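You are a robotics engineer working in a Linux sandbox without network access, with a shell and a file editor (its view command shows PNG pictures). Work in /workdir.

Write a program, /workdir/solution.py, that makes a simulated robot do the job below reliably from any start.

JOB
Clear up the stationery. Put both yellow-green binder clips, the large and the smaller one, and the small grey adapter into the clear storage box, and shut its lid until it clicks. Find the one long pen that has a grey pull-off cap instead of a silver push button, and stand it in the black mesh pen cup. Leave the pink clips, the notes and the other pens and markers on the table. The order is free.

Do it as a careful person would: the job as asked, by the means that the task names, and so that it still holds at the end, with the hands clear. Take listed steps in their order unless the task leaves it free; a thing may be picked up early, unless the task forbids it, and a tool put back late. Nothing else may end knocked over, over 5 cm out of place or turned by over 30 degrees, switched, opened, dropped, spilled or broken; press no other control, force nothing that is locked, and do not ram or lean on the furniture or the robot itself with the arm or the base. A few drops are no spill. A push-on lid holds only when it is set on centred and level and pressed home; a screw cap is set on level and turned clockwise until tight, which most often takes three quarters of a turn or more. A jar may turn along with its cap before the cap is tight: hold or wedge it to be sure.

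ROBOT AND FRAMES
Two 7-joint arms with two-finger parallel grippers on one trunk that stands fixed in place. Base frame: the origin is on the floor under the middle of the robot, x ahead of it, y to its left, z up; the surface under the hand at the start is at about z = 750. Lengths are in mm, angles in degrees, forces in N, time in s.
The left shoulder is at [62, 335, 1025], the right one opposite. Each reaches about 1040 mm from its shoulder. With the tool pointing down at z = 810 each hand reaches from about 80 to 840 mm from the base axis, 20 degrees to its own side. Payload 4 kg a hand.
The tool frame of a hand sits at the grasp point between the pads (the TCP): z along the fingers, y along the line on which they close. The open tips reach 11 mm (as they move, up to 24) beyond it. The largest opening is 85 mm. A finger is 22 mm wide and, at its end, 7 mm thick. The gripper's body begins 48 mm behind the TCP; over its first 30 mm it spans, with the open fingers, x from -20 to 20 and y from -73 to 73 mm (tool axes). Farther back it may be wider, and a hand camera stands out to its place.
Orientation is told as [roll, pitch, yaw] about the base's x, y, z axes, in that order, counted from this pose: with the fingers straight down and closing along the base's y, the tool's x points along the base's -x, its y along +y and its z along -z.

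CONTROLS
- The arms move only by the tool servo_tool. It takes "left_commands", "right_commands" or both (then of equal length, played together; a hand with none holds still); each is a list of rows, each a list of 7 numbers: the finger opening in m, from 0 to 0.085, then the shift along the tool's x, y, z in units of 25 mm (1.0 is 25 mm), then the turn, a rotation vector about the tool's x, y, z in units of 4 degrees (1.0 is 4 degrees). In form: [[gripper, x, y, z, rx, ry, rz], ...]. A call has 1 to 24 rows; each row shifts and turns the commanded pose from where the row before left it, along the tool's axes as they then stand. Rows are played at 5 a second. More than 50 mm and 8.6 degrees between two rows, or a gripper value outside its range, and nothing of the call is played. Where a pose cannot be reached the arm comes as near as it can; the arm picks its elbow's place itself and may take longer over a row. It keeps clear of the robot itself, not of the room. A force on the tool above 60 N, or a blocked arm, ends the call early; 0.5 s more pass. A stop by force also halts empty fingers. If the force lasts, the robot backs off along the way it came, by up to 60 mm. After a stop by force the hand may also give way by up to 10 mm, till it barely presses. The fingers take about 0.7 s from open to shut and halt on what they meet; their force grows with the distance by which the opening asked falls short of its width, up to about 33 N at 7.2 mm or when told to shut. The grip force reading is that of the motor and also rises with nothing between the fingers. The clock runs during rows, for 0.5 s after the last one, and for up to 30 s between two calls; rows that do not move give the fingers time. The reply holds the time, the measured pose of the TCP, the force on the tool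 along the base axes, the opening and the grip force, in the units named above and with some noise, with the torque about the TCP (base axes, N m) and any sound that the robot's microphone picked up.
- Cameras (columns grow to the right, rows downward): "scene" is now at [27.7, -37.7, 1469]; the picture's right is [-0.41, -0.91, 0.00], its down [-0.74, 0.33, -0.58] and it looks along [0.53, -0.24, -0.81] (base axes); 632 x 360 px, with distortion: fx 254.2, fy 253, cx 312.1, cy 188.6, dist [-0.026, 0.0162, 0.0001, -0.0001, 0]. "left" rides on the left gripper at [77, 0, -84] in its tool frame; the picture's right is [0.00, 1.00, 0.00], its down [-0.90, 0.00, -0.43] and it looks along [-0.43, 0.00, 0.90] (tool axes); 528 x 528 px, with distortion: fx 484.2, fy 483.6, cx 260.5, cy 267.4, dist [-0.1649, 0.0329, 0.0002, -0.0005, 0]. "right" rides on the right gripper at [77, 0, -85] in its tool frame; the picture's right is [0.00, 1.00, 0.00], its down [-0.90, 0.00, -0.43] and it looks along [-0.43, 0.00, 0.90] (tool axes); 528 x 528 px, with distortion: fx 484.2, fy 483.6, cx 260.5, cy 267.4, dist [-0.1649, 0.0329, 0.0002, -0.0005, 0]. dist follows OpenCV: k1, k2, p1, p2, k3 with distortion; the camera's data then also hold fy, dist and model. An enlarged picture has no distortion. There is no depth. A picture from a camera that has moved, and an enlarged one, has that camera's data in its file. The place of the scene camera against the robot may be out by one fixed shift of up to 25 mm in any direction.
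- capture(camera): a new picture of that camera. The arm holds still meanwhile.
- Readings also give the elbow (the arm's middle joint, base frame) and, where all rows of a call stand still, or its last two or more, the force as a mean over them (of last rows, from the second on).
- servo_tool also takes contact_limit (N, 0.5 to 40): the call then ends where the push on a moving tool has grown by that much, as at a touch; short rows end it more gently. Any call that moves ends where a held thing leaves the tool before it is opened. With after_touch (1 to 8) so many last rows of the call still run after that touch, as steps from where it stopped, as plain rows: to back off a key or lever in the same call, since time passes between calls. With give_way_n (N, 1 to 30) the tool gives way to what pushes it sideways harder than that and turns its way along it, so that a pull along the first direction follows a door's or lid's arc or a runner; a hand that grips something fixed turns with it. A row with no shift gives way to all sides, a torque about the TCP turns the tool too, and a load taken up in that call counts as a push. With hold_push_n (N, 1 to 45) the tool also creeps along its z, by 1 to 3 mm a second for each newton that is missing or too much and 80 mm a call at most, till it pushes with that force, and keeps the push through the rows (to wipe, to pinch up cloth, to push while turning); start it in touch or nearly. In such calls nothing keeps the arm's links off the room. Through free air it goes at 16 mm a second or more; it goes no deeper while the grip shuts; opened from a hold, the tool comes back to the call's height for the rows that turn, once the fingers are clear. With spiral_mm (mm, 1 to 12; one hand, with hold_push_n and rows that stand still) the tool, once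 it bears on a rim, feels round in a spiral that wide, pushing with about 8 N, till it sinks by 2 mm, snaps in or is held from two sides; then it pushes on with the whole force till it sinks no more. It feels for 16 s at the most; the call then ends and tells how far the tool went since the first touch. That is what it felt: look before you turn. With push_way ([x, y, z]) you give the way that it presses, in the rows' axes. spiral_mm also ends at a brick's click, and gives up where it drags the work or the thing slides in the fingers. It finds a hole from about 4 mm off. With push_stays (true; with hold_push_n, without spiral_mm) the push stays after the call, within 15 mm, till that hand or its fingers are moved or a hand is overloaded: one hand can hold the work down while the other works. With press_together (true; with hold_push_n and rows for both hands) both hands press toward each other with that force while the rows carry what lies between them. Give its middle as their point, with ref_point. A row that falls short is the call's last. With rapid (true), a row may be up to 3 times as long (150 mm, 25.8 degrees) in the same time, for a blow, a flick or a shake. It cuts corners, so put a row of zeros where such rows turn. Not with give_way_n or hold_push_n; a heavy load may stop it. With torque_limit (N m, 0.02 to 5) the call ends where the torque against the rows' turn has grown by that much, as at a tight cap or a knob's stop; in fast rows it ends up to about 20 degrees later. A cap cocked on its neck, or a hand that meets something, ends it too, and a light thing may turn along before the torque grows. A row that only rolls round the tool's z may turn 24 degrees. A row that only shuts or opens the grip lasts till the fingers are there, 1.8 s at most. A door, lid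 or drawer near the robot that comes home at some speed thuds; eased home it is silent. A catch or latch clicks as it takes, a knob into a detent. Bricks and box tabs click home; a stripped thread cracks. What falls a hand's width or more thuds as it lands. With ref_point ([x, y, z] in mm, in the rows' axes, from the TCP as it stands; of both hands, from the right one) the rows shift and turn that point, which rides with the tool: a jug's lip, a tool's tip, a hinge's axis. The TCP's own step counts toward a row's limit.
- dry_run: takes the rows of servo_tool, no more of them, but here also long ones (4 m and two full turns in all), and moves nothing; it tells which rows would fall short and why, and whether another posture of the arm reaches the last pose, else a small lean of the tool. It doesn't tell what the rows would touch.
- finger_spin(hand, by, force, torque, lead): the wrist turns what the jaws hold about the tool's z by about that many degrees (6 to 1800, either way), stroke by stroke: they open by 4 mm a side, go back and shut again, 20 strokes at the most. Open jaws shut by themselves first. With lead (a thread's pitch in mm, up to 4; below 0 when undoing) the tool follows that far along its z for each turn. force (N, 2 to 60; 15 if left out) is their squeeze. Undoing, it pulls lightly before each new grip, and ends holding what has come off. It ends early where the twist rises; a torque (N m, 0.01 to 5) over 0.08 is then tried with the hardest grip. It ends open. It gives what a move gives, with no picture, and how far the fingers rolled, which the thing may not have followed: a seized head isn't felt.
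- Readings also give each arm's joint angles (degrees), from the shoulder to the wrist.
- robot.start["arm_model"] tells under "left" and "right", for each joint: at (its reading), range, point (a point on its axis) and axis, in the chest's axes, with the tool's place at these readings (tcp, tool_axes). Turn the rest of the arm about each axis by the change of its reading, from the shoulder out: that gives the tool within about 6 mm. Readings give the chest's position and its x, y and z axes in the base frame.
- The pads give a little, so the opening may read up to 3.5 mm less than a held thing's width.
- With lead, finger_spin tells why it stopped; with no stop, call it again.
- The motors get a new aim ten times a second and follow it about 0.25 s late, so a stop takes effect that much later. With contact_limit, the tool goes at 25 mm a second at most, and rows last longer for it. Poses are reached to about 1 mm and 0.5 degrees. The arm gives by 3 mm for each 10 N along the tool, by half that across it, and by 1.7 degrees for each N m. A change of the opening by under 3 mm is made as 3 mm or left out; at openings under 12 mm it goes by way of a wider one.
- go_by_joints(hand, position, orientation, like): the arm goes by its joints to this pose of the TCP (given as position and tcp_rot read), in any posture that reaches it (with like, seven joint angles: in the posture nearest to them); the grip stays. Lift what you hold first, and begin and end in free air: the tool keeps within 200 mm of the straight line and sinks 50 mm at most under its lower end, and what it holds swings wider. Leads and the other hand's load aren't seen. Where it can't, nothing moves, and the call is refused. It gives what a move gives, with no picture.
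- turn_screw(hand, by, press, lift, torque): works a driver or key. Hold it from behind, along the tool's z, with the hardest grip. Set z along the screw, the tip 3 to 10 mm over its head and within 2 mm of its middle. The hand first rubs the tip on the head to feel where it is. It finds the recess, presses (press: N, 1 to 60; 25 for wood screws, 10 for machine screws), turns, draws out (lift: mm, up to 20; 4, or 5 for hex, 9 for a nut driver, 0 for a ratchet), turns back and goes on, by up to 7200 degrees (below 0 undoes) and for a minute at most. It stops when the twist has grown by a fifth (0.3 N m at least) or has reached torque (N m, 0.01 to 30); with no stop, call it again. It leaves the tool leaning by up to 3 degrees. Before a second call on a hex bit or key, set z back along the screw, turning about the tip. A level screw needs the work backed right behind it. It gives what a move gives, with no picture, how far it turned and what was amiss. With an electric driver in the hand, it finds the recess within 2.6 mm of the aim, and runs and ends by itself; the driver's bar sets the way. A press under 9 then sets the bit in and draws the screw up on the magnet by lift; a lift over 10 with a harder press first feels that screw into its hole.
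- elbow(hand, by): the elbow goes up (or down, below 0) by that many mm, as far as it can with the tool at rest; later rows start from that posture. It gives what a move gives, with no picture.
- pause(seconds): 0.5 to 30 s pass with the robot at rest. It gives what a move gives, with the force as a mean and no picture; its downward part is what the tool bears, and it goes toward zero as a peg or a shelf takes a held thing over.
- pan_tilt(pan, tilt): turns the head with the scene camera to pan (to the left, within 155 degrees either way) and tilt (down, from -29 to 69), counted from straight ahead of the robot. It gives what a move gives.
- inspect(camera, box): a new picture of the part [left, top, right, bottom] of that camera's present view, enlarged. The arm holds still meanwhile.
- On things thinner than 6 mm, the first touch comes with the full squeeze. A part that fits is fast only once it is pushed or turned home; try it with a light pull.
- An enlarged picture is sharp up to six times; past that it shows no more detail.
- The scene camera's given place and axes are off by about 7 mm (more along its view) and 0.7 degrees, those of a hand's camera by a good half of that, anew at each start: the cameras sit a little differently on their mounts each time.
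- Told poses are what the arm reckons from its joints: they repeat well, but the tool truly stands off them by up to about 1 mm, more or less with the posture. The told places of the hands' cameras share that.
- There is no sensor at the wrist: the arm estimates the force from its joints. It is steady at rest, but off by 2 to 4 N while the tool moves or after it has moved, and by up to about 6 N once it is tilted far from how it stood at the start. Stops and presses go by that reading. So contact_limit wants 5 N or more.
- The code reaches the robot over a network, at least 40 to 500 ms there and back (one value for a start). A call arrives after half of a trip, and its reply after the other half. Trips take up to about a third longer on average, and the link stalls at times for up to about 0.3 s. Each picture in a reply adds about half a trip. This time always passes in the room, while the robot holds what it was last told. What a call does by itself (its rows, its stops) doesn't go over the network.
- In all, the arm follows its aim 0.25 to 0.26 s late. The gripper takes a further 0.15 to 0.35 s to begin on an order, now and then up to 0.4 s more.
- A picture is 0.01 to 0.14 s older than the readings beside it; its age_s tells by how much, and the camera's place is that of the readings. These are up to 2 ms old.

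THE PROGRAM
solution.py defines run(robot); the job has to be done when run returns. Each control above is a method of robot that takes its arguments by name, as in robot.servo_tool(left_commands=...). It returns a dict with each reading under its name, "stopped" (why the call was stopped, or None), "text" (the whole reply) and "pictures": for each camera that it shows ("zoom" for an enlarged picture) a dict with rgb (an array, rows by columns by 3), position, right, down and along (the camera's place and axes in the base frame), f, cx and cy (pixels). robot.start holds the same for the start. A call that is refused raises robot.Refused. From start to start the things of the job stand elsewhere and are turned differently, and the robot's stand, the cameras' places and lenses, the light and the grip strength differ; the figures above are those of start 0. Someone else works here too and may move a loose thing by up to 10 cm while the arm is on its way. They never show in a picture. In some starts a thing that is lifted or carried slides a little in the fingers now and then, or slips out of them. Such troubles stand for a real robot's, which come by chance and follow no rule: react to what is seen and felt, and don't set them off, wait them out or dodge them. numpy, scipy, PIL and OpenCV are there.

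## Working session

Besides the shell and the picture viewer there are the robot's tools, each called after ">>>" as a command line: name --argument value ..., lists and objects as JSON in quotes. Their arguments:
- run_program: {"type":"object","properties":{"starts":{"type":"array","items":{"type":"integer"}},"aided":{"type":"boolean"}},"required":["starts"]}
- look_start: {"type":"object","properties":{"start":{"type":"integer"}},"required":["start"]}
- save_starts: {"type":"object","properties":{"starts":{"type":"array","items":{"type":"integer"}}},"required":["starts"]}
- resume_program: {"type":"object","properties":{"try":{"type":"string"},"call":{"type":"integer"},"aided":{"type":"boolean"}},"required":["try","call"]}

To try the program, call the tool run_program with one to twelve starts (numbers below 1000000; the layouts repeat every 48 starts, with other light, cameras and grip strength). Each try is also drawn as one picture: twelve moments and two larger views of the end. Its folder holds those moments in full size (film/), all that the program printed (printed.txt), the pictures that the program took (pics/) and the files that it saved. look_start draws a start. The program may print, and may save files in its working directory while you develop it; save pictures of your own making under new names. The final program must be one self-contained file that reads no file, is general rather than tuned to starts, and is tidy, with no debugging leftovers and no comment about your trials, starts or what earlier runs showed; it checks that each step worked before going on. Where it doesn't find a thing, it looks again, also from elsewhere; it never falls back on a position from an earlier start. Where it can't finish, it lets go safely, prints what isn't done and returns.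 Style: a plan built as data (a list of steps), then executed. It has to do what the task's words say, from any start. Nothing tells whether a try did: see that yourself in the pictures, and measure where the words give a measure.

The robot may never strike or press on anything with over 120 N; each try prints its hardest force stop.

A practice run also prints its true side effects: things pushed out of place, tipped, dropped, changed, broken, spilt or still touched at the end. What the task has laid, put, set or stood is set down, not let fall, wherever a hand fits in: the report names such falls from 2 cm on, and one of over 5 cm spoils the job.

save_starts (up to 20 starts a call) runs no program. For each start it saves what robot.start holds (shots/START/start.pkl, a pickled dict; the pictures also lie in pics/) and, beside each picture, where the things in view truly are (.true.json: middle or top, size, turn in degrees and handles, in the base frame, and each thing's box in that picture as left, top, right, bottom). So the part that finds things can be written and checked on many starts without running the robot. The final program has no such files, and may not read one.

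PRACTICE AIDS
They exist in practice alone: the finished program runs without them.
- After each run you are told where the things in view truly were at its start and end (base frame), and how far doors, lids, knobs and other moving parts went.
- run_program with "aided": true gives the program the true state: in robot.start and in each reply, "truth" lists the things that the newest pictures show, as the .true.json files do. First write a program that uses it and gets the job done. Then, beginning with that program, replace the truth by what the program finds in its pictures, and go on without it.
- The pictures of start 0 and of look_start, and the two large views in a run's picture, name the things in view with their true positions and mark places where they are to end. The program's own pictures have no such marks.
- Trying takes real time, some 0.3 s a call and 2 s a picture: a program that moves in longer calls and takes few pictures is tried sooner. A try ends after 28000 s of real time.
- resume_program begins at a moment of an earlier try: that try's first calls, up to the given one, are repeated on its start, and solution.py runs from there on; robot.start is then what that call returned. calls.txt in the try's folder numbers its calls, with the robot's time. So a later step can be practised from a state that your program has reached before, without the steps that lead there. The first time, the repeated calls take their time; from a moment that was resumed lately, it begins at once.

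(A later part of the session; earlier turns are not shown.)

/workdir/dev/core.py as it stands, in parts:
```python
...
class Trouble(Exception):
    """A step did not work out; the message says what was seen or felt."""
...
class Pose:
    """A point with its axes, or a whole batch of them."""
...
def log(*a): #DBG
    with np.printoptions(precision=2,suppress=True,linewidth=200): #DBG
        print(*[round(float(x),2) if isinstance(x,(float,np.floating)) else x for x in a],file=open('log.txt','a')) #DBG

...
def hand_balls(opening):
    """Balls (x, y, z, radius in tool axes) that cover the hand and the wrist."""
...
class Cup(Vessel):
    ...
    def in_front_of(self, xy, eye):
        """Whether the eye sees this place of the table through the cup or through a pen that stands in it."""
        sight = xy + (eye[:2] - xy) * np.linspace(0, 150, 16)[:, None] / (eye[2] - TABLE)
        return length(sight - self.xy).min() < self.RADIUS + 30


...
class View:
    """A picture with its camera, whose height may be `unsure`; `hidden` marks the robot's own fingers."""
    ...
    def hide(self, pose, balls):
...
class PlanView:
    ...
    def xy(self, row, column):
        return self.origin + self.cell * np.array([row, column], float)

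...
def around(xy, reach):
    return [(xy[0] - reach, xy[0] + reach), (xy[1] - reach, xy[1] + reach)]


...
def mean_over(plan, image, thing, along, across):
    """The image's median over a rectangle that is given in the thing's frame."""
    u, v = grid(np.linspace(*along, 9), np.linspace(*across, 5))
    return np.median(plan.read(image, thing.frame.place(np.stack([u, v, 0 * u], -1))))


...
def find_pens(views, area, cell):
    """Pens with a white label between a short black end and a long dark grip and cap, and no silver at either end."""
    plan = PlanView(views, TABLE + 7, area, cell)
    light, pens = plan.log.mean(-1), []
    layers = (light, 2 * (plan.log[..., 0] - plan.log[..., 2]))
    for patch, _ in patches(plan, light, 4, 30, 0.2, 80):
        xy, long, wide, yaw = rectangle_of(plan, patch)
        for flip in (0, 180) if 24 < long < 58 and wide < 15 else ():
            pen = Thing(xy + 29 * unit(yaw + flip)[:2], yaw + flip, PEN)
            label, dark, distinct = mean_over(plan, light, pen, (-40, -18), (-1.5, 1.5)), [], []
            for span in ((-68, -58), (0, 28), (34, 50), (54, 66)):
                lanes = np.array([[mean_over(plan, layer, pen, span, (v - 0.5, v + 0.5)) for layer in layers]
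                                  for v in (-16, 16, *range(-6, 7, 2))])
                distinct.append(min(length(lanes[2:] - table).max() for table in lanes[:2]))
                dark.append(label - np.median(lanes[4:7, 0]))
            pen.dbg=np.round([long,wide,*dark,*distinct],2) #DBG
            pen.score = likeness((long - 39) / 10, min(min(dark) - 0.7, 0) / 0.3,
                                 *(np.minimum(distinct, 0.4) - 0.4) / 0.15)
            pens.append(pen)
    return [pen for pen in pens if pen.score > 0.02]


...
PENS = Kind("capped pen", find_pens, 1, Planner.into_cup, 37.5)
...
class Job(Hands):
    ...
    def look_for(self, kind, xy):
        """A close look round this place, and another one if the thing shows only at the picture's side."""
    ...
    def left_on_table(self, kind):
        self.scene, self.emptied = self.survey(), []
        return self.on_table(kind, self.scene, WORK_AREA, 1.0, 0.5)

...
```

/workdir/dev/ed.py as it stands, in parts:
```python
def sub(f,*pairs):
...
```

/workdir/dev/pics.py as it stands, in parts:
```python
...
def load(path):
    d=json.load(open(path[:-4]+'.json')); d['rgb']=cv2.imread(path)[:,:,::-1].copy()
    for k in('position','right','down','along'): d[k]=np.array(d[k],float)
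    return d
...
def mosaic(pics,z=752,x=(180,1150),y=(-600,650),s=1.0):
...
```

```bash
cd /workdir && ls runs/034_start163/ runs/034_start163/pics | grep -v json | tr '\n' ' ' | cut -c1-2500; echo; sed -n '330,$p' src/f_job.py; sed -n '/^class Cup/,/^class [A-Z]/p' src/c_things.py; cat dev/build.sh; grep -n "def into_cup" -A45 src/e_plan.py
```

```text
runs/034_start163/: calls.txt film film.png pics printed.txt solution.py  runs/034_start163/pics: 000_left.png 000_right.png 000_scene.png 008_scene.png 009_zoom.png 010_zoom.png 011_zoom.png 012_zoom.png 013_zoom.png 017_right.png 021_right.png 025_right.png 030_right.png 032_right.png 042_right.png 052_right.png 056_right.png 061_right.png 063_right.png 073_right.png 083_right.png 087_right.png 092_right.png 094_right.png 104_right.png 114_right.png 117_right.png 125_left.png 137_left.png 143_right.png 152_left.png 157_left.png 159_left.png 168_left.png 171_left.png 174_left.png 181_zoom.png 182_zoom.png 183_zoom.png 184_zoom.png 185_zoom.png 189_right.png 195_left.png 199_left.png 203_left.png 206_left.png 210_zoom.png 211_zoom.png 212_zoom.png 213_zoom.png 214_zoom.png 218_left.png 221_left.png 224_left.png 228_left.png 231_left.png 234_left.png 237_left.png 240_left.png 243_left.png 246_left.png 250_left.png 253_left.png 256_left.png 259_left.png 262_left.png 265_left.png 269_left.png 272_left.png 275_left.png 278_left.png 

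                slides = (self.room.box_slide(arm, goal) for arm in self.arms)
                grasps = (replace(self.room, box=goal).grasp(arm, thing, None, kind.pitch) for arm in self.arms)
                if any(slides) and any(grasps):
                    self.box_home = self.box_home or box
                    return self.slide_box(goal)
        raise Trouble(f"no hand gets at the {kind.name}")

    def draw_out(self, kind, thing):
        """Slides a thing that the fingers cannot get round into the open, or else the box away from it."""
        way = cheapest(self.room.drag(arm, thing) for arm in self.arms)
        if way is None:
            return self.uncover(kind, thing)
        arm, shift = way.arm, way.onward[0].point - way.poses[-1].point
        self.approach(way, self.table)
        self.move(arm, [way.poses[-1].moved(-5 * UP)], step=1.2, contact_limit=6.0)
        log('drag',arm.measured().point-way.poses[-1].point,arm.read('force'),shift) #DBG
        arm.way_out = [pose.moved(shift) for pose in arm.way_out]
        self.expected[kind] = thing.xy + shift[:2]
        self.move_freely(arm, [arm.pose.moved(shift)], step=6.0)

    def take(self, kind):
        """Finds a thing of this kind, makes sure of it from just above, and lifts it."""
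        thing, drawn, unconfirmed = self.locate(kind), 0, None
        for _ in range(7):
            way = self.plan_grasp(kind, thing, self.arms)
            if drawn < 3 and (way is None or way.cost > HAND_OVER_COST + 100):
                self.draw_out(kind, thing)
                thing, drawn = self.locate(kind), drawn + 1
                continue
            if way is None:
                break
            self.approach(way, self.table)
            near = self.on_table(kind, [self.picture(way.arm)], around(thing.xy, 120), 0.6, 0.0)
            seen = min(near, key=lambda other: length(other.xy - thing.xy), default=None)
            spin = (seen.yaw - thing.yaw + 90) % 180 - 90 if seen else 0.0
            if seen and length(seen.xy - thing.xy) < 9 and abs(spin) < 14:
                place = thing.frame.local(way.poses[-1].point) * [1, 0, 0]
                shift = replace(seen, yaw=thing.yaw + spin).frame.place(place) - thing.frame.place(place)
                way.poses[1:] = [pose.moved(shift) for pose in way.poses[1:]]
                log('corrected',seen.xy-thing.xy,spin) #DBG
                return self.grasp(kind, replace(thing, xy=seen.xy), way)
            if unconfirmed is not None and length(unconfirmed - thing.xy) < 5:
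                return self.grasp(kind, thing, way)
            unconfirmed, thing = thing.xy, self.locate(kind)
        raise Trouble(f"the hand does not get round the {kind.name}")

    def grasp(self, kind, thing, way):
        arm = way.arm
        self.move_freely(arm, [way.poses[-1].backed(25)], step=10.0)
        self.lower(way, 3.0)
        width = arm.grip(0.0)
        log('grip',width,'of',way.width,arm.read('gripper_force'),arm.read('force')) #DBG
        if not 0.55 * way.width < width < way.width + 5:
            arm.grip(way.opening)
            raise Trouble(f"the fingers closed to {width:.0f} mm, not to the {way.width:.0f} mm of the {kind.name}")
        arm.load = Load.gripped(thing, replace(way, width=width + 1))
        self.expected.pop(kind, None)
        self.emptied.append(thing.xy)
        self.back_out(arm)

    def set_down(self, arm):
        """Lays what the hand holds on a bare part of the table that both arms reach; returns the place."""
        for xy in OPEN_MIDDLE + [(0, 0), (0, -200), (0, 200)]:
            plan, free = free_room([self.look(at_height(xy, TABLE), 330)], around(xy, 200), 2.0)
            spots, free = plan.points[::10, ::10].reshape(-1, 3), free[::10, ::10].ravel()
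            needed = length(arm.load.thing.shape.balls[:, :2]).max() + 8
            costs = 0.1 * length(spots[:, :2] - OPEN_MIDDLE) + 60 * shortfall(free, needed + 40)
            costs += 300 * shortfall(self.room.box.from_floor(spots[:, :2], lid=True), 90)
            way = self.room.onto_table(arm, arm.load, spots, np.where(free > needed, costs, np.inf))
            if way:
                place = way.poses[-1].place(arm.load.frame.point)[:2]
                self.approach(way)
                self.lower(way, 20.0)
                self.release(way)
                return place
        raise Trouble("there is no bare place to lay the thing down")

    def plan_delivery(self, kind):
        """Takes the thing if no hand has it yet, hands it over by way of the table if need be, and plans its way in."""
        for handed_over in (False, True):
            if not self.holder():
                self.take(kind)
            arm = self.holder()
            ways = {each: kind.destination(self.room, each, arm.load) for each in self.arms}
            own, best = ways[arm], cheapest(ways.values())
            if own and (handed_over or own.cost < HAND_OVER_COST or own.cost < best.cost + 30):
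                return own
            self.expected[kind] = self.set_down(arm)
        raise Trouble(f"no arm gets the {kind.name} to its place")

    def put_into_box(self, kind):
        way = self.plan_delivery(kind)
        self.approach(way)
        self.lower(way, 20.0)
        lying = self.room.box.frame.local(way.arm.pose.place(way.arm.load.balls[:, :3]))
        self.room.stowed = np.vstack([self.room.stowed, lying])
        self.release(way)

    def count_in_box(self, kind):
        box = self.room.box
        view = self.look(box.frame.place([0, 0, 35]), 300)
        things = kind.find([view], around(box.xy, 150), 0.6)
        log('in box',kind.name,[(t.xy,round(t.yaw),t.shape.height,round(t.score,2)) for t in things]) #DBG
        return sum(box.holds(thing.xy) and thing.score > 0.3 for thing in things)

    def left_on_table(self, kind):
        self.scene, self.emptied = self.survey(), []
        return self.on_table(kind, self.scene, WORK_AREA, 1.0, 0.5)

    def stow(self, kind, number):
        """Sees to it that this number of things of the kind lie in the box; one that slipped may have fallen in."""
        if self.dropped_at is not None and self.count_in_box(kind) >= number:
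            self.dropped_at = None
            return
        self.put_into_box(kind)
        if self.count_in_box(kind) < number and len(self.left_on_table(kind)) > kind.count - number:
            raise Trouble(f"the {kind.name} lies on the table, not in the box")

    def slide_box(self, goal):
        """Slides the open box to the goal by one of its walls."""
        way = cheapest(self.room.box_slide(arm, goal) for arm in self.arms)
        if way is None:
            raise Trouble("no hand gets hold of the box")
        arm = way.arm
        self.approach(way)
        self.lower(way, 4.0)
        width = arm.grip(0.0)
        log('wall grip',width,arm.read('force')) #DBG
        if 1.0 < width < 12.0:
            self.move(arm, way.onward, step=6.0, step_angle=2.0, contact_limit=12.0)
            arm.way_out = [arm.pose.backed(45), arm.pose.backed(110)]
            self.room.box = goal
        self.release(way)
        self.look_at_box()
        if self.room.box.apart_from(goal) > 20:
            raise Trouble("the box did not follow the hand")

    def plan_swing(self, box, until):
        return cheapest(replace(self.room, box=box).lid_swing(arm, until) for arm in self.arms)

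    def swing(self, until):
        """Swings the lid toward shut with the shut fingers, as far as this angle."""
        way = self.plan_swing(self.room.box, until)
        if way is None:
            raise Trouble("no hand gets behind the lid")
        arm, outward = way.arm, replace(self.room.box, lid=until).lid_frame.axes[:, 2]
        self.approach(way)
        self.move_freely(arm, way.poses[-1:], step=5.0, contact_limit=10.0)
        self.room.box = replace(self.room.box, lid=Box.UPRIGHT)
        self.move(arm, way.onward, step=5.0, step_angle=3.0, contact_limit=14.0)
        arm.way_out = [arm.pose.moved(12 * outward + 2 * UP), arm.pose.backed(70).moved(12 * outward + 15 * UP)]
        log('swung',arm.read('force')) #DBG
        self.look_at_box(lid=until)
        if self.room.box.lid > until + 30:
            raise Trouble(f"the lid still stands open by {self.room.box.lid:.0f} degrees")

    def turn_box_handy(self):
        """Turns the box a little where its lid lies too far off for a hand to get well behind it."""
        for spin in (0, 20, -20, 32, -32, 44, -44):
            turned = replace(self.box_home, yaw=self.box_home.yaw + spin, lid=Box.OPEN)
            way = self.plan_swing(turned, Box.AJAR)
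            if way and way.cost < EASY_SWING_COST - 8 * bool(spin):
                if turned.apart_from(self.room.box) > 20:
                    self.slide_box(turned)
                return
        raise Trouble("no hand gets behind the lid")

    def swing_lid(self):
        """Swings the lid onto its catch; a box that is out of its place goes back while the lid stands upright."""
        self.take_stock(self.room.box.lid_frame.place([Box.HALF_U, 0, 0]))
        self.box_home = self.box_home or self.room.box
        for _ in range(6):
            if self.room.box.lid <= Box.AJAR:
                return
            if self.room.box.lid == Box.OPEN:
                self.turn_box_handy()
            if self.room.box.stands_like(self.box_home):
                self.swing(Box.AJAR)
            elif self.room.box.lid > Box.UPRIGHT + 30:
                self.swing(Box.UPRIGHT)
            else:
                self.slide_box(replace(self.box_home, lid=self.room.box.lid))
        raise Trouble("the lid does not come down")

    def press_lid(self):
        """Presses the lid near its catch, harder and harder, until it clicks home."""
        if self.room.box.lid > Box.AJAR:
            self.swing_lid()
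        way = cheapest(self.room.lid_press(arm) for arm in self.arms)
        if way is None:
            raise Trouble("no hand reaches the lid's catch")
        arm, way.arm.heard = way.arm, []
        self.approach(way)
        self.move(arm, [way.poses[-1].moved(-24 * UP)], step=4.0, contact_limit=10.0)
        touch = arm.pose
        for _ in range(24):
            push = length(arm.read("force"))
            height = arm.measured().place(pad_corners(0.0))[:, 2].min() - TABLE - Box.HINGE_HEIGHT - Box.LID_TOP
            home = -5 < height < 2.5 and (push > 18 or any("click" in sound for sound in arm.heard))
            log('press',arm.read('force'),height,home) #DBG
            if home or push > 48 or height < -7 or self.move(arm, [arm.pose.moved(-3.5 * UP)], give=90.0):
                break
        self.move(arm, [touch.moved(10 * UP)], step=10.0)
        self.back_out(arm)
        if not home:
            self.room.box = replace(self.room.box, lid=Box.UPRIGHT)
            self.look_at_box(raised=height <= -5)
            raise Trouble(f"no click at {push:.0f} N, with the fingers {height:+.0f} mm from the shut lid's height")

    def stand_pen(self):
        """Stands the pen on the cup's floor, and makes sure that it is off the table."""
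        if self.room.cup is None:
            self.look_at_cup()
        self.plan_delivery(PENS)
        self.look_at_cup()
        way = self.plan_delivery(PENS)
        self.approach(way)
        if self.left_to_check(way):
            self.approach(way)
        self.lower(way, 20.0)
        self.release(replace(way, opening=36.0))
        if not all(self.room.cup.in_front_of(pen.xy, self.scene[0].position) for pen in self.left_on_table(PENS)):
            raise Trouble("the pen lies on the table, not in the cup")

    def let_go(self):
        """Lays down whatever a hand still holds."""
        if self.holder():
            self.set_down(self.holder())

    def withdraw(self):
        self.let_go()
        for arm in self.arms:
            self.park(arm)


# --------------------------------------------------------------------------- the plan

@dataclass(frozen=True)
class Step:
    name: str
    action: object
    arguments: tuple = ()
    needs: tuple = ()
    tries: int = 6


FIND_BOX = Step("find the box", Job.find_the_box, tries=3)
FIND_CUP = Step("find the pen cup", Job.look_at_cup, tries=3)
SWING_LID = Step("swing the lid over", Job.swing_lid, needs=(FIND_BOX,), tries=5)
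PLAN = [
    FIND_BOX,
    FIND_CUP,
    Step("put one yellow-green clip into the box", Job.stow, (CLIPS, 1), needs=(FIND_BOX,)),
    Step("put the other yellow-green clip into the box", Job.stow, (CLIPS, 2), needs=(FIND_BOX,)),
    Step("put the adapter into the box", Job.stow, (ADAPTERS, 1), needs=(FIND_BOX,)),
    SWING_LID,
    Step("press the lid shut", Job.press_lid, needs=(SWING_LID,), tries=4),
    Step("stand the capped pen in the cup", Job.stand_pen, needs=(FIND_BOX, FIND_CUP)),
    Step("take the hands clear", Job.withdraw, tries=3),
]
LET_GO = Step("lay down what the hand holds", Job.let_go, tries=2)


def attempt(job, step):
    """Repeats a step until it ends without trouble; returns whether it did."""
    log('== STEP',step.name,max(a.reply['clock'] for a in job.arms)) #DBG
    for failures in range(step.tries):
        try:
            if failures:
                job.recover()
            step.action(job, *step.arguments)
            return True
        except (Trouble, job.robot.Refused) as trouble:
            print(f"{step.name}: {trouble}")
            log('TROUBLE',step.name,trouble) #DBG
            if isinstance(trouble, Missing):
                break
    return False


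def run(robot):
    job, done = Job(robot), []
    for step in PLAN:
        if all(need in done for need in step.needs) and attempt(job, step):
            done.append(step)
        else:
            attempt(job, LET_GO)
    missing = [step.name for step in PLAN if step not in done]
    print("Not done: " + "; ".join(missing) if missing else "Done.")

LAST={} #DBG
def log_truth(reply,arm=None): #DBG
    T=reply.get('truth',[]) #DBG
    for t in T: #DBG
        n=t['name'] #DBG
        if n=='medium binder clip' and not any(u['name']=='medium green clip jaw' and length(np.array(u['centre'])-t['centre'])<10 for u in T): continue #DBG
        if n in('large binder clip','medium binder clip','adapter','capped pen','pen cup','storage box','storage box lid'): #DBG
            v=np.array([*t['centre'],t.get('yaw',t.get('now',0)),t.get('tilt',0)],float) #DBG
            if n not in LAST or np.abs(v-LAST[n]).max()>2.5: #DBG
                log('   TRUTH',reply.get('clock',''),n,v,*(('in tool',arm.measured().local(v[:3]),'model',arm.load.frame.place([0,0,5])) if arm and arm.load and v[2]>765 and n not in('pen cup','storage box','storage box lid') else ())); LAST[n]=v #DBG
class Cup(Vessel):
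    RADIUS, HEIGHT, FLOOR = 45.0, 97.0, 3.0
    SHADE = (-0.4, -0.4, -0.2)

    def solids(self):
        rings = [outline(r, r, r, z, 10) for r, z in ((self.RADIUS, self.HEIGHT - 2), (self.RADIUS - 2, 2))]
        return [self.frame.place(np.vstack(rings))]

    def distance(self, points):
        across = np.abs(length(points[..., :2] - self.xy) - self.RADIUS + 2) - 2
        return extruded(across, points[..., 2] - TABLE - self.HEIGHT)

    def in_front_of(self, xy, eye):
        """Whether the eye sees this place of the table through the cup or through a pen that stands in it."""
        sight = xy + (eye[:2] - xy) * np.linspace(0, 150, 16)[:, None] / (eye[2] - TABLE)
        return length(sight - self.xy).min() < self.RADIUS + 30


@dataclass(frozen=True, eq=False)
class Shape:
#!/bin/bash
# build.sh [final]: joins the parts; "final" leaves the debug lines out
cd /workdir; cat src/[a-z]_*.py > dev/core.py
if [ "$1" = final ]; then grep -v '#DBG' dev/core.py | python -c "import sys;print(sys.stdin.read().rstrip().replace('\n\n\n\n','\n\n\n'))" > solution.py; else cp dev/core.py solution.py; fi
python -c "import ast;ast.parse(open('solution.py').read())"
177:    def into_cup(self, arm, load):
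178-        """A way to lower the pen upright into the middle of the cup."""
179-        ends = load.frame.place([(-70, 0, 6), (70, 0, 6)])
180-        foot, head = ends[np.argsort(-length(ends))]
181-        down = (foot - head) / length(foot - head)
182-        upright = turn([0, -np.degrees(np.arctan2(down[0], down[2])), 0])
183-        spin, tilt, heading = grid(np.arange(0, 360, 10), (0, 5, 10), np.arange(0, 360, 45))
184-        axes = aim(spin, tilt, heading) @ upright
185-        poses = Pose(self.cup.frame.place([0, 0, Cup.FLOOR + 2]) - axes @ foot, axes)
186-        cost = 2 * tilt + 0.1 * np.abs(wrap(bearing(axes[..., 2]) - arm.azimuth(poses.point)))
187-        cost += 40 * shortfall(self.gap(poses.backed(40), 40.0), 10)
188-        keys = [poses.moved((Cup.HEIGHT + 25) * UP), poses.moved(20 * UP), poses]
189-        return self.choose(arm, keys, cost, load.width, load)
190-
191-    def drag(self, arm, thing):
192-        """A way to lay the shut fingers' tips on the thing and, onward, to draw it into the open."""
193-        tilt, heading, facing = grid(np.arange(0, 76, 7.5), np.arange(0, 360, 15), (-60, 0, 60))
194-        axes = aim(heading + facing, tilt, heading)
195-        poses = Pose(thing.frame.place([0, 0, thing.shape.height]) - tips_offset(axes, 3.0), axes)
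196-        cost = 0.5 * tilt + 0.1 * np.abs(facing)
197-        way = self.choose(arm, [poses.backed(130).moved(8 * UP), poses.moved(8 * UP), poses], cost, 0.0)
198-        if way is None:
199-            return None
200-        shifts = 60 * unit(np.arange(0, 360, 15))
201-        ends = Pose(way.poses[-1].point + shifts, np.tile(way.poses[-1].axes, (len(shifts), 1, 1)))
202-        free = np.min([self.gap(ends.moved(-t * shifts), 0.0) for t in (0, 0.3, 0.6)], 0)
203-        goals = thing.frame.point + shifts
204-        above = self.distance(goals[:, None] + np.array([20, 50, 80])[:, None] * UP).min(1)
205-        merit = np.minimum(above, 90) - 0.2 * length(goals[:, :2] - OPEN_MIDDLE)
206-        merit[(free < 2) | (arm.posture(ends.point, ends.axes)[1] < 0)] = -np.inf
207-        return replace(way, onward=[ends[merit.argmax()]]) if np.isfinite(merit.max()) else None
208-
209-    def box_aside(self, thing, table, eye):
210-        """Places for the open box at which its lid leaves the thing free, those with the barest way there first."""
211-        plan, free = table
212-        spots, taken = plan.points[::4, ::4].reshape(-1, 3), free[::4, ::4].ravel() == 0
213-        sights = spots + np.linspace(0, Box.HEIGHT, 12)[:, None, None] * (eye - spots) / (eye[2] - TABLE)
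214-        risk = np.where(self.box.distance(sights).min(0) < 8, 0.1, taken) * ~self.box.holds(spots[:, :2])
215-        standing = np.vstack([thing.frame.place(thing.shape.balls[:, :3]), *(self.cup.solids() if self.cup else [])])
216-        goals = []
217-        for u, v, spin in zip(*grid(np.arange(-150, 1, 25), np.arange(-150, 151, 25), np.arange(-30, 31, 15))):
218-            stages = [Box(self.box.frame.place([t * u, t * v, 0])[:2], self.box.yaw + t * spin) for t in (0.3, 0.6, 1)]
219-            goal = stages[-1]
220-            room = min(goal.from_floor(thing.xy), goal.from_floor(thing.xy, lid=True))
221-            if room > 40 and all(box.distance(standing).min() > 15 for box in stages):
222-                swept = np.min([box.from_floor(spots[:, :2]) for box in stages], 0) < 14
```

```bash
cd /workdir && cat > dev/rep163.py <<'E'
import sys; sys.path.insert(0,'/workdir/dev'); sys.path.insert(0,'/workdir')
import numpy as np, cv2
from pics import load, mosaic
import core as S
d='runs/034_start163/pics/'
for ids in (range(181,186),range(210,215)):
    V=[S.View(load(d+'%03d_zoom.png'%i)) for i in ids]
    for p in S.find_pens(V,S.WORK_AREA,1.0): print(ids,p.xy,round(p.yaw),round(p.score,2),p.dbg)
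m=mosaic([load(d+'%03d_zoom.png'%i) for i in range(181,186)],z=757,x=(200,950),y=(-560,400),s=1.3)
cv2.imwrite('viz/s.png',m[:,:,::-1])
E
python3 dev/rep163.py
```

```text
range(181, 186) [ 192.  -485.5] 90 0.99 [37.6   4.6   1.04  1.03  1.05  1.06  0.91  0.9   0.91  0.89]
range(181, 186) [ 192.  -543.5] 270 0.99 [37.6   4.6   1.04  1.03  1.03  1.03  0.9   0.89  0.85  0.85]
range(181, 186) [191.5 564. ] 90 0.51 [50.6   5.6   0.75  0.8   0.81  0.79  0.57  0.6   0.57  0.58]
range(181, 186) [191.5 506. ] 270 0.51 [50.6   5.6   0.79  0.77  0.79  0.79  0.61  0.56  0.46  0.41]
range(210, 215) [ 192.  -486.5] 90 1.0 [39.6   4.6   1.01  1.03  1.03  1.05  0.9   0.89  0.88  0.92]
range(210, 215) [ 192.  -544.5] 270 1.0 [39.6   4.6   1.03  1.02  1.03  1.03  0.88  0.89  0.89  0.89]
```

View /workdir/viz/s.png

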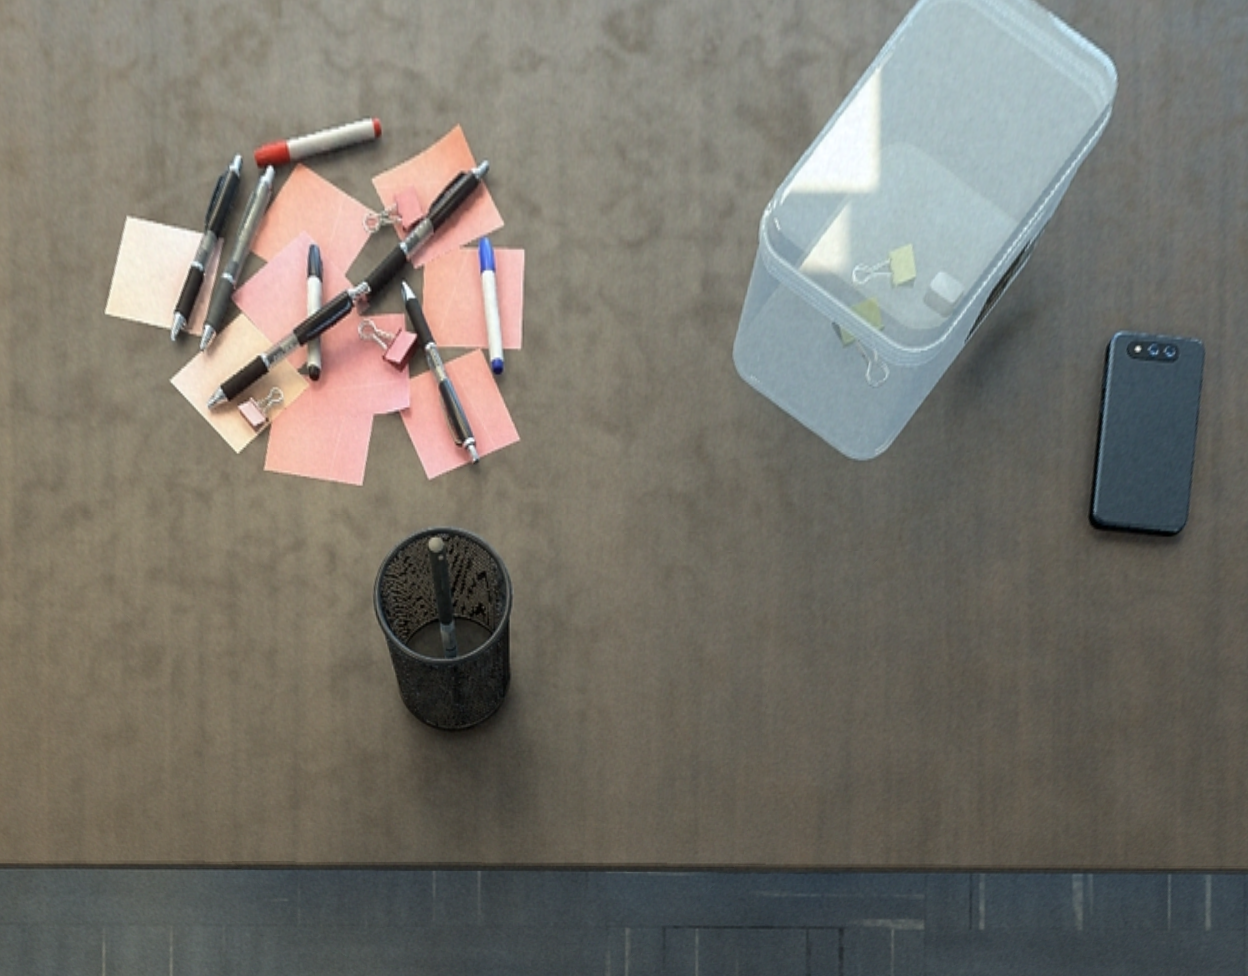

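```bash
cd /workdir/dev && cp core.py core_v3.py && python3 - <<'E'
from ed import sub
sub('d_vision.py',
("""    light, pens = plan.log.mean(-1), []
    layers =""","""    light, seen, pens = plan.log.mean(-1), np.float32(plan.seen), []
    layers ="""),
("""            label, dark, distinct = mean_over(plan, light, pen, (-40, -18), (-1.5, 1.5)), [], []
""","""            if min(mean_over(plan, seen, pen, (-68, 66), (v, v)) for v in (-8, 8)) < 0.5:
                continue
            label, dark, distinct = mean_over(plan, light, pen, (-40, -18), (-1.5, 1.5)), [], []
"""))
sub('f_job.py',
("""        if not all(self.room.cup.in_front_of(pen.xy, self.scene[0].position) for pen in self.left_on_table(PENS)):
            raise Trouble("the pen lies on the table, not in the cup")
""","""        for pen in self.left_on_table(PENS):
            if not self.room.cup.in_front_of(pen.xy, self.scene[0].position) and self.look_for(PENS, pen.xy):
                raise Trouble("the pen lies on the table, not in the cup")
"""))
E
cd /workdir && dev/build.sh final && python3 dev/rep163.py; sed -n '/^class Arm/,/^class [B-Z]/p' src/b_arm.py | grep -n "def balls" -A10; grep -n "def hand_balls" -A22 src/*.py | head -40; grep -n "def grasp" -A32 src/e_plan.py; grep -n "CAMERA" src/*.py | head
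```

```text
53:    def balls(self):
54-        hand = hand_balls(self.load.width if self.load else self.opening)
55-        return np.vstack([hand, self.load.balls]) if self.load else hand
56-
57-    def turn_to(self, axes):
58-        return np.degrees(np.arccos(np.clip(((axes * self.pose.axes).sum((-1, -2)) - 1) / 2, -1, 1)))
59-
60-    def azimuth(self, point):
61-        return bearing(point - self.shoulder)
62-
63-    def eased(self, pose):
src/b_arm.py:14:def hand_balls(opening):
src/b_arm.py-15-    """Balls (x, y, z, radius in tool axes) that cover the hand and the wrist."""
src/b_arm.py-16-    tip, half = tip_reach(opening), opening / 2
src/b_arm.py-17-    knee = np.array([np.interp(opening, [0, 32, 85], [56, 61, 66]), np.interp(opening, [0, 32, 85], [-65, -72, -90])])
src/b_arm.py-18-    outer, inner = np.array([half + 25.5, tip - 46]), np.array([half + 7.5, tip - 39])
src/b_arm.py-19-    finger = [(x, half + 3.5, tip - z, 3.5) for x in (-7.5, 0, 7.5) for z in (3.5, 9, 15, 22, 29)]
src/b_arm.py-20-    finger += [(x, half + 9.5, tip - z, 4) for x in (-3.5, 3.5) for z in (11, 18, 25, 32)]
src/b_arm.py-21-    finger += [(x, *(outer + (knee - outer) * t), 7.5) for x in (-7, 7) for t in np.linspace(0, 1, 6)]
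src/b_arm.py-22-    finger += [(x, *(inner + ([13, -82] - inner) * t), 8.5) for x in (-11, 11) for t in np.linspace(0, 1, 5)]
src/b_arm.py-23-    finger += [(0, *(knee + ([31, -88] - knee) * t), 9) for t in (0.35, 0.7)] + [(0, 22, -85, 20)]
src/b_arm.py-24-    body = [(0, 0, -68, 20)] + [(*(27.5 * unit(a)[:2]), -114, 10.5) for a in range(0, 360, 30)]
src/b_arm.py-25-    body += [(0, 0, z, 39) for z in (-142, -170, -200, -230)] + [(0, 0, -270, 48), (0, 0, -310, 62)]
src/b_arm.py-26-    body += [(-49, y, z, 10) for y in (-9, 9) for z in (-92, -112)]
src/b_arm.py-27-    body += [(82, 0, -101, 19), (52, 0, -118, 9)] + [(62, y, -157, 19) for y in (-34, -17, 0, 17, 34)]
src/b_arm.py-28-    return np.array(finger + [(x, -y, z, r) for x, y, z, r in finger] + body, float)
src/b_arm.py-29-
src/b_arm.py-30-
src/b_arm.py-31-def pad_corners(opening):
src/b_arm.py-32-    return np.array([(x, side * (opening / 2 + y), tip_reach(opening))
src/b_arm.py-33-                     for x in (-11, 11) for y in (0, 7) for side in (-1, 1)])
src/b_arm.py-34-
src/b_arm.py-35-
src/b_arm.py-36-class Arm:
113:    def grasp(self, arm, thing, table=None, pitch_wanted=0.0):
114-        """A way to put the pads on both sides of the thing, their tips just clear of the table."""
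115-        flip, pitch, roll = grid((0, 180), np.arange(-45, 66, 7.5), (-12, -6, 0, 6, 12))
116-        ways = []
117-        for (place, closing, width, extra), play in product(thing.shape.grips, (8.0, 4.5)):
118-            axes = aim(thing.yaw + closing - 90 + flip) @ about(1, pitch) @ about(0, roll)
119-            x, side, back = grid(np.linspace(-11, 11, 12), (-1, 1), np.arange(0.5, 16))
120-            faces = Pose.at_origin(axes).place(np.stack([x, side * width / 2, tip_reach(width) - back], -1))
121-            tips = np.min([(axes @ pad_corners(w).T)[:, 2].min(-1) for w in (width, width + 2 * play)], 0)
122-            z = TABLE + thing.shape.gap - tips
123-            touching = faces[..., 2] + z[:, None] < TABLE + thing.shape.height
124-            area = 2.0 * np.minimum(touching[:, side < 0].sum(1), touching[:, side > 0].sum(1))
125-            middle = (faces * touching[..., None]).sum(1) / np.maximum(touching.sum(1), 1)[:, None]
126-            poses = Pose((thing.frame.place([place, 0, 0]) - middle) * [1, 1, 0] + z[:, None] * UP, axes)
127-            higher_pad = np.maximum(faces[:, side < 0, 2].min(1), faces[:, side > 0, 2].min(1)) + z - TABLE
128-            cost = np.where((area < 20) | (higher_pad > thing.shape.waist), np.inf, 60 * shortfall(area, 70))
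129-            cost += extra + 3 * (8 - play) + 0.6 * np.abs(pitch - pitch_wanted) + 1.5 * np.abs(roll)
130-            cost += 0.05 * arm.turn_to(axes)
131-            if pitch_wanted:
132-                cost += np.where(axes[:, :, 0] @ unit(thing.yaw) * place > 0, np.inf, 0)
133-            if table:
134-                plan, free = table
135-                cost += 40 * shortfall(plan.read(free, poses.place(pad_corners(width + 2 * play + 6))), 3).mean(-1)
136-            way = self.choose(arm, [poses.backed(110), poses.backed(55), poses], cost, width + 2 * play)
137-            ways += [replace(way, width=width)] if way else []
138-        return cheapest(ways)
139-
140-    def setting(self, load, spots, axes, floor):
141-        """Poses that bring the load over these spots and just above the floor, and how far it then falls."""
142-        origin = Pose.at_origin(axes)
143-        tips = origin.place(pad_corners(load.width))[..., 2].min(-1)
144-        z = floor + 2.5 - np.minimum(lowest(origin, load.balls), tips)
145-        middle = origin.place(load.frame.place([0, 0, load.thing.shape.height / 2]))
src/b_arm.py:6:CAMERA_PLACE, CAMERA_SIGHT = np.array([77.0, 0.0, -84.0]), np.array([-0.292, 0.0, 0.956])
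src/e_plan.py:98:        sight = axes @ about(0, 14.0 * bool(arm.load and arm.load.thing.shape is PEN)) @ CAMERA_SIGHT
src/e_plan.py:99:        poses = Pose(target - distance * sight - axes @ CAMERA_PLACE, axes)
src/e_plan.py:101:        eyes = poses.place(CAMERA_PLACE)
```

```bash
cd /workdir && cat > dev/regpen.py <<'E'
import sys,glob; sys.path.insert(0,'/workdir/dev')
import numpy as np, cv2
cv2.setNumThreads(1)
from pics import load
import core as S, core_v3 as O
from multiprocessing import Pool
C=np.array([[0,1,0],[-.9,0,-.43],[-.43,0,.9]]).T; C/=np.linalg.norm(C,axis=0)
def one(d):
    out=[]; n=0
    fs=sorted(glob.glob(d+'/pics/*.png'))
    zs=[f for f in fs if f.endswith('zoom.png')]
    sets=[(zs[i],[S.View(load(f)) for f in zs[i:i+5]],S.WORK_AREA,1.0) for i in range(0,len(zs),5)]
    for f in fs:
        if f.endswith('t.png') and not f.split('/')[-1].startswith('000'):
            v=S.View(load(f)); A=v.axes@C.T; pose=S.Pose(v.position-A@S.CAMERA_PLACE,A)
            if v.axes[2,2]>-0.4: continue
            v.hide(pose,S.hand_balls(28.0))
            c=v.position+v.axes[:,2]*(v.position[2]-757)/-v.axes[2,2]
            if v.position[2]<1060: sets.append((f,[v],S.around(c,150),0.6))
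    for f,V,area,cell in sets:
        a=[p for p in O.find_pens(V,area,cell) if p.score>0.25]
        if not a: continue
        b=S.find_pens(V,area,cell); n+=len(a)
        out+=[(f[5:],p.xy.round(),round(p.yaw),round(p.score,2)) for p in a if not any(np.allclose(p.xy,q.xy) for q in b)]
    return n,out
with Pool(2) as P:
    R=P.map(one,sorted(glob.glob('runs/03[34]_start*')))
print(sum(r[0] for r in R))
for r in R:
    for o in r[1]: print(o)
E
time python3 dev/regpen.py
```

```text
153
('033_start232/pics/057_right.png', array([799.,  95.]), 360, 0.76)
('034_start163/pics/009_zoom.png', array([ 192., -489.]), 90, 0.9)
('034_start163/pics/009_zoom.png', array([ 192., -547.]), 270, 0.9)
('034_start163/pics/181_zoom.png', array([ 192., -486.]), 90, 0.99)
('034_start163/pics/181_zoom.png', array([ 192., -544.]), 270, 0.99)
('034_start163/pics/181_zoom.png', array([192., 564.]), 90, 0.51)
('034_start163/pics/181_zoom.png', array([192., 506.]), 270, 0.51)
('034_start163/pics/210_zoom.png', array([ 192., -486.]), 90, 1.0)
('034_start163/pics/210_zoom.png', array([ 192., -544.]), 270, 1.0)
('034_start163/pics/231_left.png', array([284.,  11.]), 180, 0.29)
('034_start199/pics/027_right.png', array([ 521., -337.]), 270, 0.62)
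('034_start199/pics/027_right.png', array([ 521., -334.]), 270, 0.88)
real	1m18.998s
user	2m18.187s
sys	0m5.872s
```

```bash
cd /workdir && python3 dev/tidy.py; cp solution.py dev/final_v4.py; diff dev/final_v3.py solution.py
```

```text
lines 1745 long [] dbg []
unused []
headers [True, True, True, True, True, True, True, True] comments []
806c806
<     light, pens = plan.log.mean(-1), []
---
>     light, seen, pens = plan.log.mean(-1), np.float32(plan.seen), []
811a812,813
>             if min(mean_over(plan, seen, pen, (-68, 66), (v, v)) for v in (-8, 8)) < 0.5:
>                 continue
1677,1678c1679,1681
<         if not all(self.room.cup.in_front_of(pen.xy, self.scene[0].position) for pen in self.left_on_table(PENS)):
<             raise Trouble("the pen lies on the table, not in the cup")
---
>         for pen in self.left_on_table(PENS):
>             if not self.room.cup.in_front_of(pen.xy, self.scene[0].position) and self.look_for(PENS, pen.xy):
>                 raise Trouble("the pen lies on the table, not in the cup")
```

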